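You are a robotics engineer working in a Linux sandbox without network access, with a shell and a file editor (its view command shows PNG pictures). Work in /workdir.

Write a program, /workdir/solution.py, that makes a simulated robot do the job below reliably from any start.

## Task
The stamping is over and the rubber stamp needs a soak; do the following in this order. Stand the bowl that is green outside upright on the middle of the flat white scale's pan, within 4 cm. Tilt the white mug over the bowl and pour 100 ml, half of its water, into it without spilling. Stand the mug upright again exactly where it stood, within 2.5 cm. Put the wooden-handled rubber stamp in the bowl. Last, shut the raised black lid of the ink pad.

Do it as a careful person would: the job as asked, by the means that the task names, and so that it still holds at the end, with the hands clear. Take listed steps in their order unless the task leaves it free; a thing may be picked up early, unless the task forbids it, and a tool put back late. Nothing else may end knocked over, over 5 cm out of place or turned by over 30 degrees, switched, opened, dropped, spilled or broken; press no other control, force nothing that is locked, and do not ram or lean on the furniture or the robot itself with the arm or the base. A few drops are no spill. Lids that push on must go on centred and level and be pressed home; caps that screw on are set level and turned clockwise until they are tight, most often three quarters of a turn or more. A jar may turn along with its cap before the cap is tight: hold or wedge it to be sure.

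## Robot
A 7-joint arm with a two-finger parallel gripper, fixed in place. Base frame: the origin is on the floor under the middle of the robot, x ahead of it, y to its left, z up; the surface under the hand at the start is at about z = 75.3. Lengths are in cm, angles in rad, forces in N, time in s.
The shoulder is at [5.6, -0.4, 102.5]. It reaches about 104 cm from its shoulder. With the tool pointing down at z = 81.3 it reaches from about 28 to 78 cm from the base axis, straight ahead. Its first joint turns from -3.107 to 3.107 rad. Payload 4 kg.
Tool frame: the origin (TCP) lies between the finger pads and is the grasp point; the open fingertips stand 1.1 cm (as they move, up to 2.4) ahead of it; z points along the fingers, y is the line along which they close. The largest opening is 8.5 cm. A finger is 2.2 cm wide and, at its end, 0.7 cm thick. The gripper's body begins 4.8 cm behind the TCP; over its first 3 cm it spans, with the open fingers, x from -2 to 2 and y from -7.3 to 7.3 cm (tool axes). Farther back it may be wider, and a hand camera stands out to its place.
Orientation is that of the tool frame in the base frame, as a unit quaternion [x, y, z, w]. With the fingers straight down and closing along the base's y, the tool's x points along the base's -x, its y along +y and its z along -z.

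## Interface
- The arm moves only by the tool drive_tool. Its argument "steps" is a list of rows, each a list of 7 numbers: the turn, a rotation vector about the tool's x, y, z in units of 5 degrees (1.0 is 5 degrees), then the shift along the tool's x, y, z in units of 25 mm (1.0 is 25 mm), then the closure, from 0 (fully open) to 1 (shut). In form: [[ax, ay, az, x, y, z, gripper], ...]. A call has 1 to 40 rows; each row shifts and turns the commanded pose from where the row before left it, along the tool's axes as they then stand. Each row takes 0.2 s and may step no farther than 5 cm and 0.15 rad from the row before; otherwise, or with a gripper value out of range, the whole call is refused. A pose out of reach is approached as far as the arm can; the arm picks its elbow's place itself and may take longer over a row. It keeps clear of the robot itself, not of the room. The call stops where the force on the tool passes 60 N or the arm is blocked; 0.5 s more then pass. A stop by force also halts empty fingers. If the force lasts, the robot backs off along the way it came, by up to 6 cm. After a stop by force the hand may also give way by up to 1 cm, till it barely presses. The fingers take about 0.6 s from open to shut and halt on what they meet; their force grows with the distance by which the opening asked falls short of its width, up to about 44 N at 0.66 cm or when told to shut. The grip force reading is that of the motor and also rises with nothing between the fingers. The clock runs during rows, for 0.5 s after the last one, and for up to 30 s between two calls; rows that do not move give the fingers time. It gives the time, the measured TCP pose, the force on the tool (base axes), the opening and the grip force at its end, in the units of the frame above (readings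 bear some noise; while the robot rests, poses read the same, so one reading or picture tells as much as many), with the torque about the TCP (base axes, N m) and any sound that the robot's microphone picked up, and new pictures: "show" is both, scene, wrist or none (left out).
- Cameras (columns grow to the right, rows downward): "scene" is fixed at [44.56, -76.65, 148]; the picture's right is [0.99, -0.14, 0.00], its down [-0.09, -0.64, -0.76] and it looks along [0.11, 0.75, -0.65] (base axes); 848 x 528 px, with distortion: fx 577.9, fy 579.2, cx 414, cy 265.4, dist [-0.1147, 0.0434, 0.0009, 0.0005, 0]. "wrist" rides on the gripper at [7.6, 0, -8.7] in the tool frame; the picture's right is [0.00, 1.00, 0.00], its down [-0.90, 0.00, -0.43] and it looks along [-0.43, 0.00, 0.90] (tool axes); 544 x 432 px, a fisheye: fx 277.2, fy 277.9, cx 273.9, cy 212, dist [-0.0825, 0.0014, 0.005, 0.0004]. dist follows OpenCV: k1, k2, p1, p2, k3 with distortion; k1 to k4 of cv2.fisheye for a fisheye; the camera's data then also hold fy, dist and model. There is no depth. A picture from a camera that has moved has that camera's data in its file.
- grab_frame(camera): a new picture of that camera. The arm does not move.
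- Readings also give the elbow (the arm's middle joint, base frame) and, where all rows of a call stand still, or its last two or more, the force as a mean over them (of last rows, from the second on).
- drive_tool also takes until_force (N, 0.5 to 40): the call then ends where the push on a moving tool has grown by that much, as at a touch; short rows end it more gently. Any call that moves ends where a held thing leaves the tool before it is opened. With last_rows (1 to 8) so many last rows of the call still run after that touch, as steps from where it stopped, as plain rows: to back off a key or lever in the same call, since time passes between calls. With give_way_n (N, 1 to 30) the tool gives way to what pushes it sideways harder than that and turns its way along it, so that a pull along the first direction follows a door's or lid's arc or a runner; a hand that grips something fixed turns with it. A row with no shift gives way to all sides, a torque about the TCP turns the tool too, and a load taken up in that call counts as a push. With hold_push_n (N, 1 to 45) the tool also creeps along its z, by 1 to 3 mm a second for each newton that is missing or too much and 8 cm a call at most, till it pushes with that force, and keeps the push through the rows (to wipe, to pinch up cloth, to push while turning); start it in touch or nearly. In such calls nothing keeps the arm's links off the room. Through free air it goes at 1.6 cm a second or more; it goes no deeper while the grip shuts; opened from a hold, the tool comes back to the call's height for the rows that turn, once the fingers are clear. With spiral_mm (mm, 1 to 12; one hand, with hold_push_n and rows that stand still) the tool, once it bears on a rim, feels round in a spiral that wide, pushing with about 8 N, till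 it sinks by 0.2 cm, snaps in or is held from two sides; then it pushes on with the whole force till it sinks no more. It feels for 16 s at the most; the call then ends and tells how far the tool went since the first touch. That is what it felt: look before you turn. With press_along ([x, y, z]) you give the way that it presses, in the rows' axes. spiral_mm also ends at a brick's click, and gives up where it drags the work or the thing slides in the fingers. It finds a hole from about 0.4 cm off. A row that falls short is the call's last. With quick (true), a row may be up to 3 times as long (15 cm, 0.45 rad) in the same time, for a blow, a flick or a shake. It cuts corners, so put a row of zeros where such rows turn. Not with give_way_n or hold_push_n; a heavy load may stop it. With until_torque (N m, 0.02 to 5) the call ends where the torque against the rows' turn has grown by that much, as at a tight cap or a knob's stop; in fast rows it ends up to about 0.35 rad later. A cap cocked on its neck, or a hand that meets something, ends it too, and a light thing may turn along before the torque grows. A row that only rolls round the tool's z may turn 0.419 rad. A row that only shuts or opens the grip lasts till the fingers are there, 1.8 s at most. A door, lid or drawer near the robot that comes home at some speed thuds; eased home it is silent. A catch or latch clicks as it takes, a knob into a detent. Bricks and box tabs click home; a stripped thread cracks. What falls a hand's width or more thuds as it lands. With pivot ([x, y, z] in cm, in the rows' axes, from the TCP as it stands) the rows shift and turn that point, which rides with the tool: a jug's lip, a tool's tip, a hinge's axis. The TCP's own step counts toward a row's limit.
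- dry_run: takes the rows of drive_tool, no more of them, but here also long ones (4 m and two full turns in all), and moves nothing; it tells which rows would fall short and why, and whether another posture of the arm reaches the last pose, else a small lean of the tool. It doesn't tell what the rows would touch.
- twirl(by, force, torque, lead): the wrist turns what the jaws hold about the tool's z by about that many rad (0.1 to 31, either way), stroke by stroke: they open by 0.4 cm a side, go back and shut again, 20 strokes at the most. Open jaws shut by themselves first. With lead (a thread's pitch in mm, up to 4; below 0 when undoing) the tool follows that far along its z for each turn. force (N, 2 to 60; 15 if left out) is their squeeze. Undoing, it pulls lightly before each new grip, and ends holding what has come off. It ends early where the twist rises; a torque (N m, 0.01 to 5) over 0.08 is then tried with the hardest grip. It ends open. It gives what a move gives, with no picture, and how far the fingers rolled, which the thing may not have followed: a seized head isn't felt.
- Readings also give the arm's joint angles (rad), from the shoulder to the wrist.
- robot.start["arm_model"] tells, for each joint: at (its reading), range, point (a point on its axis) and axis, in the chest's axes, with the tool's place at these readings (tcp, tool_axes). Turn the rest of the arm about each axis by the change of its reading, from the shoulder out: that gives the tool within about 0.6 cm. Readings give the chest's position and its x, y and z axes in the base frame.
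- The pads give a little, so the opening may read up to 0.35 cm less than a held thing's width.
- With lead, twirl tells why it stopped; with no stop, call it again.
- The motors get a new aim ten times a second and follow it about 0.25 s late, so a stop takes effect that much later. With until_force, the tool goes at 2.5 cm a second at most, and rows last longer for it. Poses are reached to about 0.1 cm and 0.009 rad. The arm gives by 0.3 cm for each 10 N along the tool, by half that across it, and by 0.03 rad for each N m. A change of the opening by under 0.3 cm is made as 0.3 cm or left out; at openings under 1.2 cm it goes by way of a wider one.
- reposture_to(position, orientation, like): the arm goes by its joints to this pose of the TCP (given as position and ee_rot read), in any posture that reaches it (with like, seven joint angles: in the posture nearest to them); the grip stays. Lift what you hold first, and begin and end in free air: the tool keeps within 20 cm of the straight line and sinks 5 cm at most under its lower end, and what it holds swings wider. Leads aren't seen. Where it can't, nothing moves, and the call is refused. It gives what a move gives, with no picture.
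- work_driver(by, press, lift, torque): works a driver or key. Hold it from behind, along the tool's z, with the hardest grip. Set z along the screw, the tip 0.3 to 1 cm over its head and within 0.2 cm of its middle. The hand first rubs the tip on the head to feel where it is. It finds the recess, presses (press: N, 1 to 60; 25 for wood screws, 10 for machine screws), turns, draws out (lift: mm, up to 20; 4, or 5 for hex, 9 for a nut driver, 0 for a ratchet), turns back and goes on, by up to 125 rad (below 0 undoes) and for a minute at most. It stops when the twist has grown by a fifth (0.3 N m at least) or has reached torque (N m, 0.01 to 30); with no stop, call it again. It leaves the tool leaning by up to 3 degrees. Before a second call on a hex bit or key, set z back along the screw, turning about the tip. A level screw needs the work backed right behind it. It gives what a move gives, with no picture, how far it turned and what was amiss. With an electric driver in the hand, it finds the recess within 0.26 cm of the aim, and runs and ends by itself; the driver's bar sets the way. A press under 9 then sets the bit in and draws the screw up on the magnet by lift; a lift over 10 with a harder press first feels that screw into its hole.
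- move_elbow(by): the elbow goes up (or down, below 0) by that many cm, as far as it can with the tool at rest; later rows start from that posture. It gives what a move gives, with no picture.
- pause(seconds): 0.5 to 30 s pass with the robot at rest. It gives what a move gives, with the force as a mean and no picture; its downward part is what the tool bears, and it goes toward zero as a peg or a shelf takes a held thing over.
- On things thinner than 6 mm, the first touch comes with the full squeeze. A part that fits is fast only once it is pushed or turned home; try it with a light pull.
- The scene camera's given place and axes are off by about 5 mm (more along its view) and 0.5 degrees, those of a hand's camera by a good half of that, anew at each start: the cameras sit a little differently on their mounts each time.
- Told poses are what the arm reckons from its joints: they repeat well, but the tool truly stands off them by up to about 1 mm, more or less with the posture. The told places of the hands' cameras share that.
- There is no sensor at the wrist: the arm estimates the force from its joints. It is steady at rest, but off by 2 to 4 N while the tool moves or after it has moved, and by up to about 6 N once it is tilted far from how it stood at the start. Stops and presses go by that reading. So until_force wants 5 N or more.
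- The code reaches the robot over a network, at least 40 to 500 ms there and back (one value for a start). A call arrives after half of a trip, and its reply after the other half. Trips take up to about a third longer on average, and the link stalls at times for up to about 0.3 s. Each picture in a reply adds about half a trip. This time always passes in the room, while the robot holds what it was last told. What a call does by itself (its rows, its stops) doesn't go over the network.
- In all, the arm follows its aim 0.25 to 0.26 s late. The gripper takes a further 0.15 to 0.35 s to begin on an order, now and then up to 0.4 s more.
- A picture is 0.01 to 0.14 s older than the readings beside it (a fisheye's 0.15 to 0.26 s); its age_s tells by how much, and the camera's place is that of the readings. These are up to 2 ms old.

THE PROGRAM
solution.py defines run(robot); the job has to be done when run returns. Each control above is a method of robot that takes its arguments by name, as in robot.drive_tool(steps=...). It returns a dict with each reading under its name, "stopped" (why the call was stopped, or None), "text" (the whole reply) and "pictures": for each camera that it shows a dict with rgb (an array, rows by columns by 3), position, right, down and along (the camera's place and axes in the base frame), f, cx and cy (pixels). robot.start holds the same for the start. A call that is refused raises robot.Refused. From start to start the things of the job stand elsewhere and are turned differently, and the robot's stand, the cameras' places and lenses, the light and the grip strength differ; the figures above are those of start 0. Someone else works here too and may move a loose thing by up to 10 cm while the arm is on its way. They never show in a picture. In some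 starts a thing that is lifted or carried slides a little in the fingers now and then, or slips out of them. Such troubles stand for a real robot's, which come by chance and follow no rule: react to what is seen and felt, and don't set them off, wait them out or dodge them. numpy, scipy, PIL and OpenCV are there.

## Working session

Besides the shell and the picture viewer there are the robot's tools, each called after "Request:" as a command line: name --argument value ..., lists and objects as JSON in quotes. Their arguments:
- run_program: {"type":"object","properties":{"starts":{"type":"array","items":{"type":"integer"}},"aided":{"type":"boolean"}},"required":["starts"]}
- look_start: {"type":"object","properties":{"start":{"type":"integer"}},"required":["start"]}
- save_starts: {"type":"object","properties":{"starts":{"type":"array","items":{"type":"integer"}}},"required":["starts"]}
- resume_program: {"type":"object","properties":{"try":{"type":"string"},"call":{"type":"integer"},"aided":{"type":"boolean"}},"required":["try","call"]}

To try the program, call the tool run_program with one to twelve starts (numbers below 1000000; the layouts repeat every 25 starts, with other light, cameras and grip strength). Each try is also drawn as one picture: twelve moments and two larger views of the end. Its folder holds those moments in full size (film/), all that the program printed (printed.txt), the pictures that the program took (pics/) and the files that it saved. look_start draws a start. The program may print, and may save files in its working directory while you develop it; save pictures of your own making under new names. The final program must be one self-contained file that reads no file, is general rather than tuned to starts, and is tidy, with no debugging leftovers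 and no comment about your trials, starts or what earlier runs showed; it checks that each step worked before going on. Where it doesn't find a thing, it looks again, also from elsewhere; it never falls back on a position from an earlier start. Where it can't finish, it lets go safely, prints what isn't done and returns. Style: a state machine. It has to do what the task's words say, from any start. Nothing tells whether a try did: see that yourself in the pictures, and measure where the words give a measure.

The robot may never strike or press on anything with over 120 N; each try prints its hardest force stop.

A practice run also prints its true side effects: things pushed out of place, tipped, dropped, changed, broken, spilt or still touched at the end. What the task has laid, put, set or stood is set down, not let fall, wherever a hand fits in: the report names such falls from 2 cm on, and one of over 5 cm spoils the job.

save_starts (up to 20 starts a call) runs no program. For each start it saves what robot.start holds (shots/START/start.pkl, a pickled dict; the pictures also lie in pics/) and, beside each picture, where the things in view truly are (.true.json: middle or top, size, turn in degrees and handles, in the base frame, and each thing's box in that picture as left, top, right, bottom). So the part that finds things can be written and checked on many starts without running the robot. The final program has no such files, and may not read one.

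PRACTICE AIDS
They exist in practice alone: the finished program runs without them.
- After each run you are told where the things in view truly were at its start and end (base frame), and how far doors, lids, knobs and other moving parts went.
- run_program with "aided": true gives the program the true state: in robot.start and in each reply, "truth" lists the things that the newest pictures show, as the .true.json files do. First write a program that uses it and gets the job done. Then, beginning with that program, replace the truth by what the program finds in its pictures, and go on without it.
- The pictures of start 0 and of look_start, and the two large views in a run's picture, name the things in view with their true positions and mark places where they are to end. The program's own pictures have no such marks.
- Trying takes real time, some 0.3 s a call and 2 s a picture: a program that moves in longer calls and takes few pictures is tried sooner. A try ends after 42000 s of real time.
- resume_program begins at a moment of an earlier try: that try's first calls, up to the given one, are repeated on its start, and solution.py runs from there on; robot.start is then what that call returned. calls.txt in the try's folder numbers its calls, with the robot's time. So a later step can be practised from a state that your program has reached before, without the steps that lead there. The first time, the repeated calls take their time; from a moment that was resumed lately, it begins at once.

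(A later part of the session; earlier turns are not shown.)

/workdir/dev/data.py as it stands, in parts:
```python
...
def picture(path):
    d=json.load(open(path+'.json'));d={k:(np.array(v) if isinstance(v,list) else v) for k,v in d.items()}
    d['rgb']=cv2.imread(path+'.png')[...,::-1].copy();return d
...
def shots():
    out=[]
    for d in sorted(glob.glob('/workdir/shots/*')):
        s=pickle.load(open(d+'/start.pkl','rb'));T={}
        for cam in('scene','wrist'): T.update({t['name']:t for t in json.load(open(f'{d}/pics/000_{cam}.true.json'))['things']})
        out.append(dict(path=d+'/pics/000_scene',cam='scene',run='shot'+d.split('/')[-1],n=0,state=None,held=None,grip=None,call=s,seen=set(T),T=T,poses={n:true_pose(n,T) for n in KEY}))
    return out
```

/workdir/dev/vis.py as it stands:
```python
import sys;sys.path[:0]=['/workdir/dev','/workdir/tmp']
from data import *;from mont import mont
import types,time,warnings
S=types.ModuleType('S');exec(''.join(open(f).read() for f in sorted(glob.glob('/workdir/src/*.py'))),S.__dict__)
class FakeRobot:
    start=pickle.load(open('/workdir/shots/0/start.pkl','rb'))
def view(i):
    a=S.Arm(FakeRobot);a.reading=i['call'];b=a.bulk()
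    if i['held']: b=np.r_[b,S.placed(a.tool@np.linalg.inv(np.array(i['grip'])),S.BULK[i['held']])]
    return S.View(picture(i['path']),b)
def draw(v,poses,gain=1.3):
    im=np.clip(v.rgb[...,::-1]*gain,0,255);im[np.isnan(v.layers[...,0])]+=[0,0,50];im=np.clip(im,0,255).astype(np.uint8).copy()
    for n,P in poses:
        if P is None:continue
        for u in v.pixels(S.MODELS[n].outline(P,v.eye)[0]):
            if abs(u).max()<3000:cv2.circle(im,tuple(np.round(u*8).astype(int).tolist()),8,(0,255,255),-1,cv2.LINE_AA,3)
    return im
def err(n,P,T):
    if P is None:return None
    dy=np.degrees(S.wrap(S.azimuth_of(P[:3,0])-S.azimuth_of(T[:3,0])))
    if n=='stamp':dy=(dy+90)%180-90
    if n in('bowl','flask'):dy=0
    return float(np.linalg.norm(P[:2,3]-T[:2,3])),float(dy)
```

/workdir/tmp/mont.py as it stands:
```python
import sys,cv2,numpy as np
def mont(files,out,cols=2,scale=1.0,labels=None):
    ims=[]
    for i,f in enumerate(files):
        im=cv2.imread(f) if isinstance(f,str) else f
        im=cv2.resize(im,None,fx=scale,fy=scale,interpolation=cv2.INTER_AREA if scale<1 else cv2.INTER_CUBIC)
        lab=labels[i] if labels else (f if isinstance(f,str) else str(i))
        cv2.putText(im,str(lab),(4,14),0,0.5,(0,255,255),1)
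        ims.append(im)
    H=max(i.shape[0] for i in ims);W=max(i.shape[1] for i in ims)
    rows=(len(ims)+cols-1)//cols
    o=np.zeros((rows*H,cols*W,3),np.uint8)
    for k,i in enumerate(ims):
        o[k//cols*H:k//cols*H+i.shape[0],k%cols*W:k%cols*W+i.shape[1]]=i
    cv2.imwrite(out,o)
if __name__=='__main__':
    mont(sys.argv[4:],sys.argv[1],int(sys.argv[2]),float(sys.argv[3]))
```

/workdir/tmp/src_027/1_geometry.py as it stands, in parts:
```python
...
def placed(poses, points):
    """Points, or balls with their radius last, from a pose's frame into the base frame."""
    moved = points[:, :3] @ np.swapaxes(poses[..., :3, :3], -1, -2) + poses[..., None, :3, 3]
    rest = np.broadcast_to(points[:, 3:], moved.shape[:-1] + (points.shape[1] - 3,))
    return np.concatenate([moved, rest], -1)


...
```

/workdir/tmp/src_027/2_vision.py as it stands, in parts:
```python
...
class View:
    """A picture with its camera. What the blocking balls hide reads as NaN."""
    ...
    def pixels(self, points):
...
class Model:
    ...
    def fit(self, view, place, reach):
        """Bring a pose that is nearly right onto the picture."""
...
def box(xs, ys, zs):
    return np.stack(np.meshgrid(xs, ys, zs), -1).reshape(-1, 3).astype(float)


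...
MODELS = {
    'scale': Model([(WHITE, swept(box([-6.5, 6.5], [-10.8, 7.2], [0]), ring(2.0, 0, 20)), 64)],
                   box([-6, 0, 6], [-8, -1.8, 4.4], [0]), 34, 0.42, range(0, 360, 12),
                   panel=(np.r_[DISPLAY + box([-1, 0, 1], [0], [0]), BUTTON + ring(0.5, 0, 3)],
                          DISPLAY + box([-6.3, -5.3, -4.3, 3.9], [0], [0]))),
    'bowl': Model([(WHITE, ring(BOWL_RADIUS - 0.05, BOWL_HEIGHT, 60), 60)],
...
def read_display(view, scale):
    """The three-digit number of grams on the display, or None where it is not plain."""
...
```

```bash
cd /workdir && cmp solution.py tmp/final_027.py && cmp solution.py runs/027_start423/solution.py && echo "solution.py == build of run 027"; cat runs/027_start415/calls.txt | sed -n 55,80p | cut -c1-220; ls runs/027_start415/pics | grep png | sed -n 20,40p | tr '\n' ' '
```

```text
solution.py == build of run 027
55 101.1 s drive_tool
56 102.1 s drive_tool
57 102.2 s grab_frame
58 104.2 s drive_tool
59 107.0 s drive_tool
60 107.1 s grab_frame
61 107.3 s grab_frame
62 110.4 s drive_tool
63 110.4 s grab_frame
64 111.3 s dry_run
65 111.9 s dry_run
66 113.9 s drive_tool
67 115.5 s pause
68 117.1 s pause
69 118.0 s drive_tool
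70 118.2 s dry_run
71 120.0 s drive_tool
72 120.1 s grab_frame
73 120.3 s grab_frame
74 123.0 s dry_run
75 126.4 s drive_tool
76 126.5 s grab_frame
77 126.7 s grab_frame
78 129.1 s dry_run
79 131.9 s drive_tool
80 132.0 s grab_frame
053_scene.png 056_wrist.png 057_scene.png 060_wrist.png 061_scene.png 065_wrist.png 069_wrist.png 070_scene.png 072_wrist.png 083_wrist.png 084_scene.png 087_wrist.png 088_scene.png 091_wrist.png 092_scene.png 095_wrist.png 096_scene.png 099_wrist.png 100_scene.png 104_wrist.png 105_scene.png 
```

View /workdir/runs/027_start415/film.png

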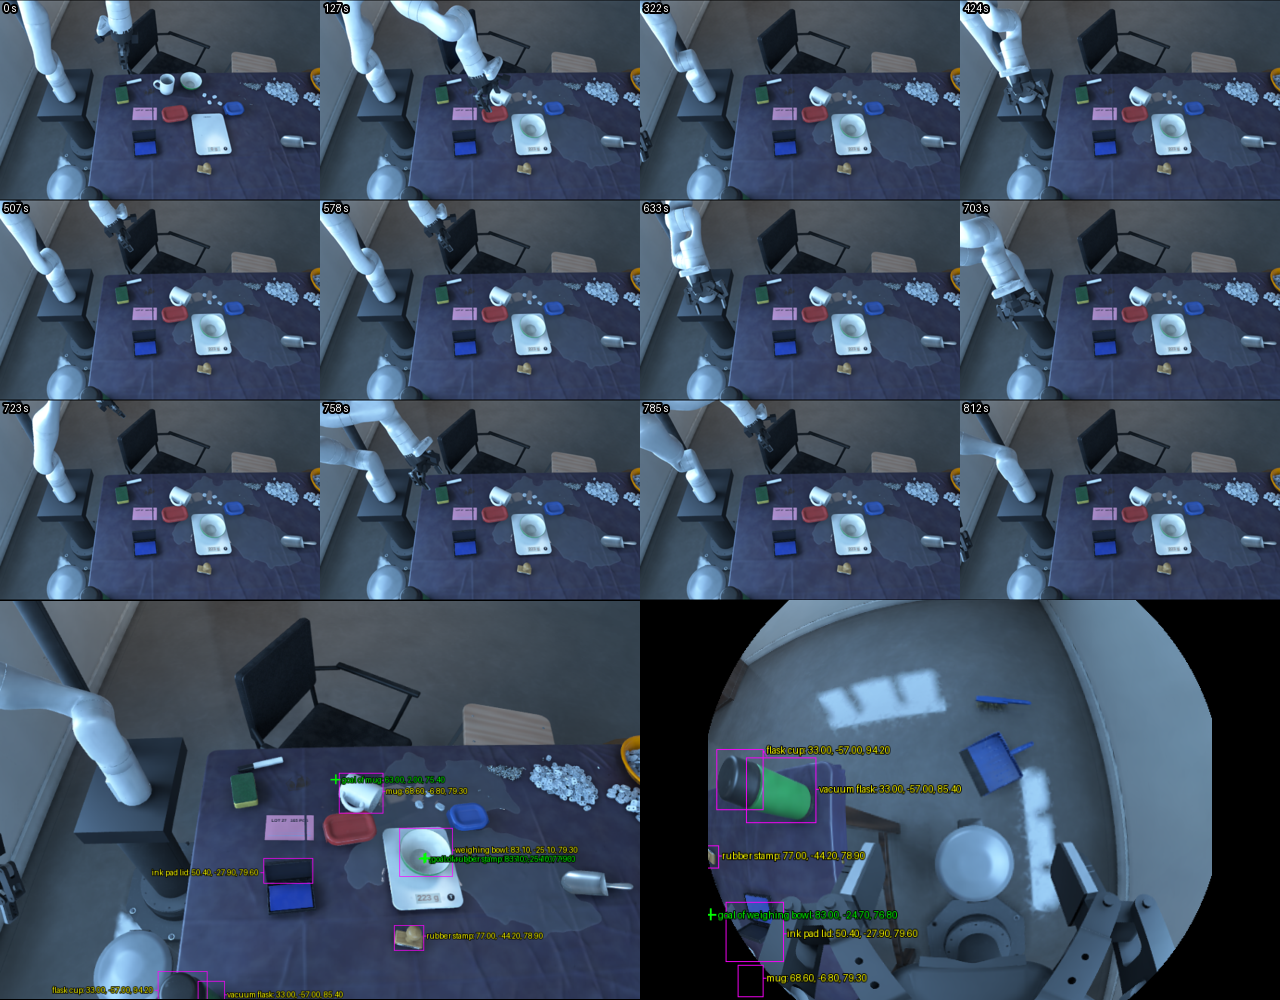

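```bash
cd /workdir && R=runs/027_start415/pics; ls $R | grep png | sed -n 18,28p | tr '\n' ' '; python3 tmp/mont.py tmp/a.png 3 0.8 $R/065_wrist.png $R/069_wrist.png $R/072_wrist.png $R/083_wrist.png runs/027_start416/pics/069_wrist.png runs/027_start416/pics/072_wrist.png; python3 - <<'E'
import sys,glob,cv2;sys.path[:0]=['/workdir/tmp']
from mont import mont
ims=[];L=[]
for r in sorted(glob.glob('/workdir/runs/027_*')):
    if r.endswith('415'):continue
    ims.append(cv2.imread(sorted(glob.glob(r+'/film/*.png'))[-1]));L.append(r[-3:])
print(ims[0].shape);mont(ims,'/workdir/tmp/b.png',3,0.6,L)
E
```

```text
043_wrist.png 052_wrist.png 053_scene.png 056_wrist.png 057_scene.png 060_wrist.png 061_scene.png 065_wrist.png 069_wrist.png 070_scene.png 072_wrist.png (400, 640, 3)[ WARN:0@0.090] global loadsave.cpp:275 findDecoder imread_('runs/027_start416/pics/069_wrist.png'): can't open/read file: check file path/integrity
Traceback (most recent call last):
  File "/workdir/tmp/mont.py", line 17, in <module>
    mont(sys.argv[4:],sys.argv[1],int(sys.argv[2]),float(sys.argv[3]))
    ~~~~^^^^^^^^^^^^^^^^^^^^^^^^^^^^^^^^^^^^^^^^^^^^^^^^^^^^^^^^^^^^^^
  File "/workdir/tmp/mont.py", line 6, in mont
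    im=cv2.resize(im,None,fx=scale,fy=scale,interpolation=cv2.INTER_AREA if scale<1 else cv2.INTER_CUBIC)
cv2.error: OpenCV(4.12.0) /io/opencv/modules/imgproc/src/resize.cpp:4208: error: (-215:Assertion failed) !ssize.empty() in function 'resize'
```

View /workdir/tmp/a.png

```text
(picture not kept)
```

View /workdir/tmp/b.png

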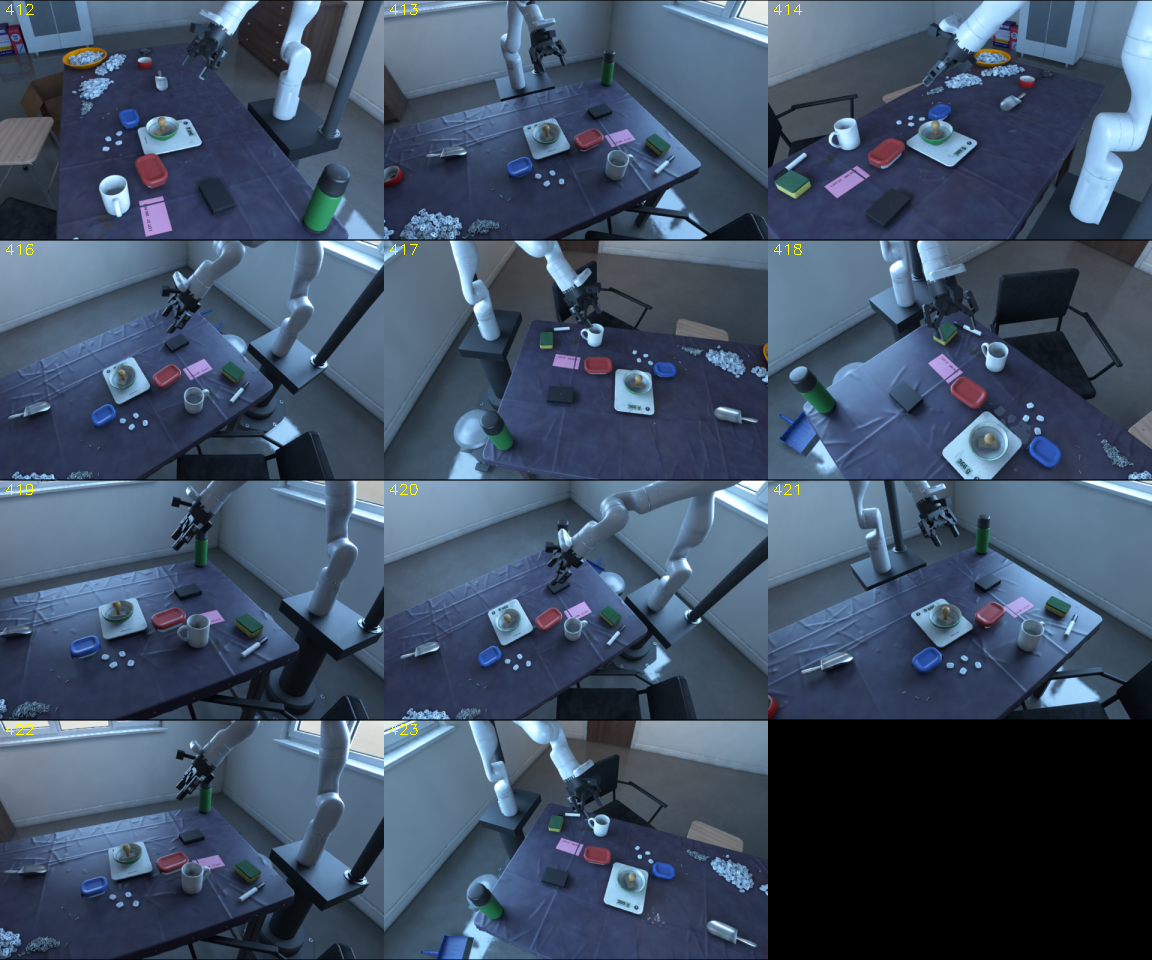

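```bash
cd /workdir && R=runs/027_start415/pics; python3 tmp/mont.py tmp/c.png 4 0.62 $R/065_wrist.png $R/069_wrist.png $R/072_wrist.png $R/083_wrist.png; python3 - <<'E'
import sys;sys.path.insert(0,'/workdir/dev')
from vis import *
SH={int(s['run'][4:]):s for s in shots()}
ims=[];L=[]
for r in sorted(glob.glob('/workdir/runs/027_*')):
    n=int(r[-3:])
    if n==415:continue
    sc=SH[n%25]['poses']['scale'];best=None
    for f in sorted(glob.glob(r+'/pics/*_wrist.png'))[::-1][:5]:
        v=S.View(picture(f[:-4]),np.zeros((0,4)));P=S.MODELS['scale'].fit(v,sc,0.9);g=S.read_display(v,P)
        if g:best=v,P,g;break
    if not best:print(n,'no reading');continue
    v,P,g=best
    pts=S.placed(P,S.box(np.linspace(-10,10,230),np.linspace(8,-14,253),[0])).reshape(253,230,3)
    ims.append(cv2.remap(v.rgb[...,::-1].astype(np.uint8),v.pixels(pts).astype(np.float32),None,cv2.INTER_CUBIC));L.append(str(n));print(n,g,'-> water',g-223-45)
mont(ims,'/workdir/tmp/d.png',6,1.0,L)
E
```

```text
412 368 -> water 100
413 363 -> water 95
414 369 -> water 101
416 369 -> water 101
417 366 -> water 98
418 366 -> water 98
419 369 -> water 101
420 366 -> water 98
421 369 -> water 101
422 370 -> water 102
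423 369 -> water 101
```

View /workdir/tmp/c.png

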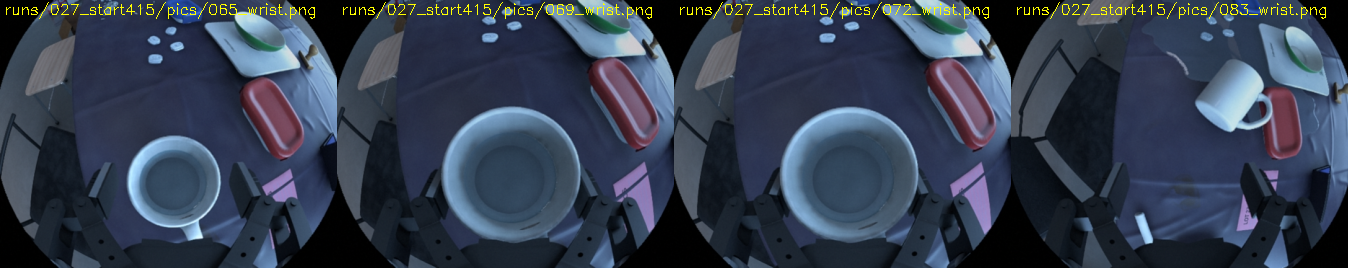

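View /workdir/tmp/d.png

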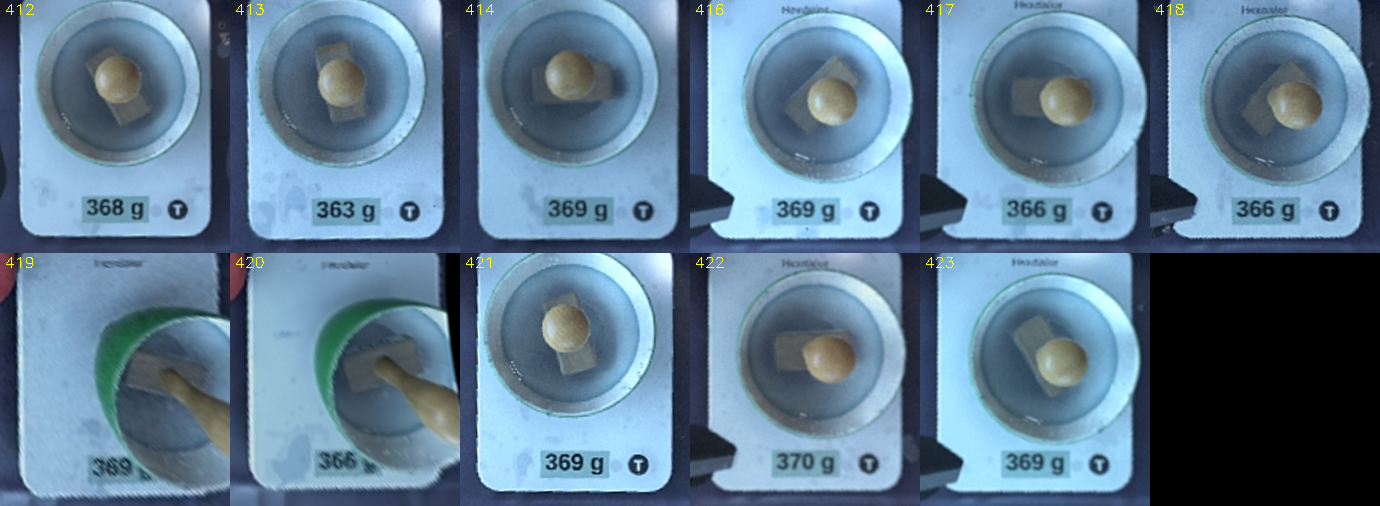

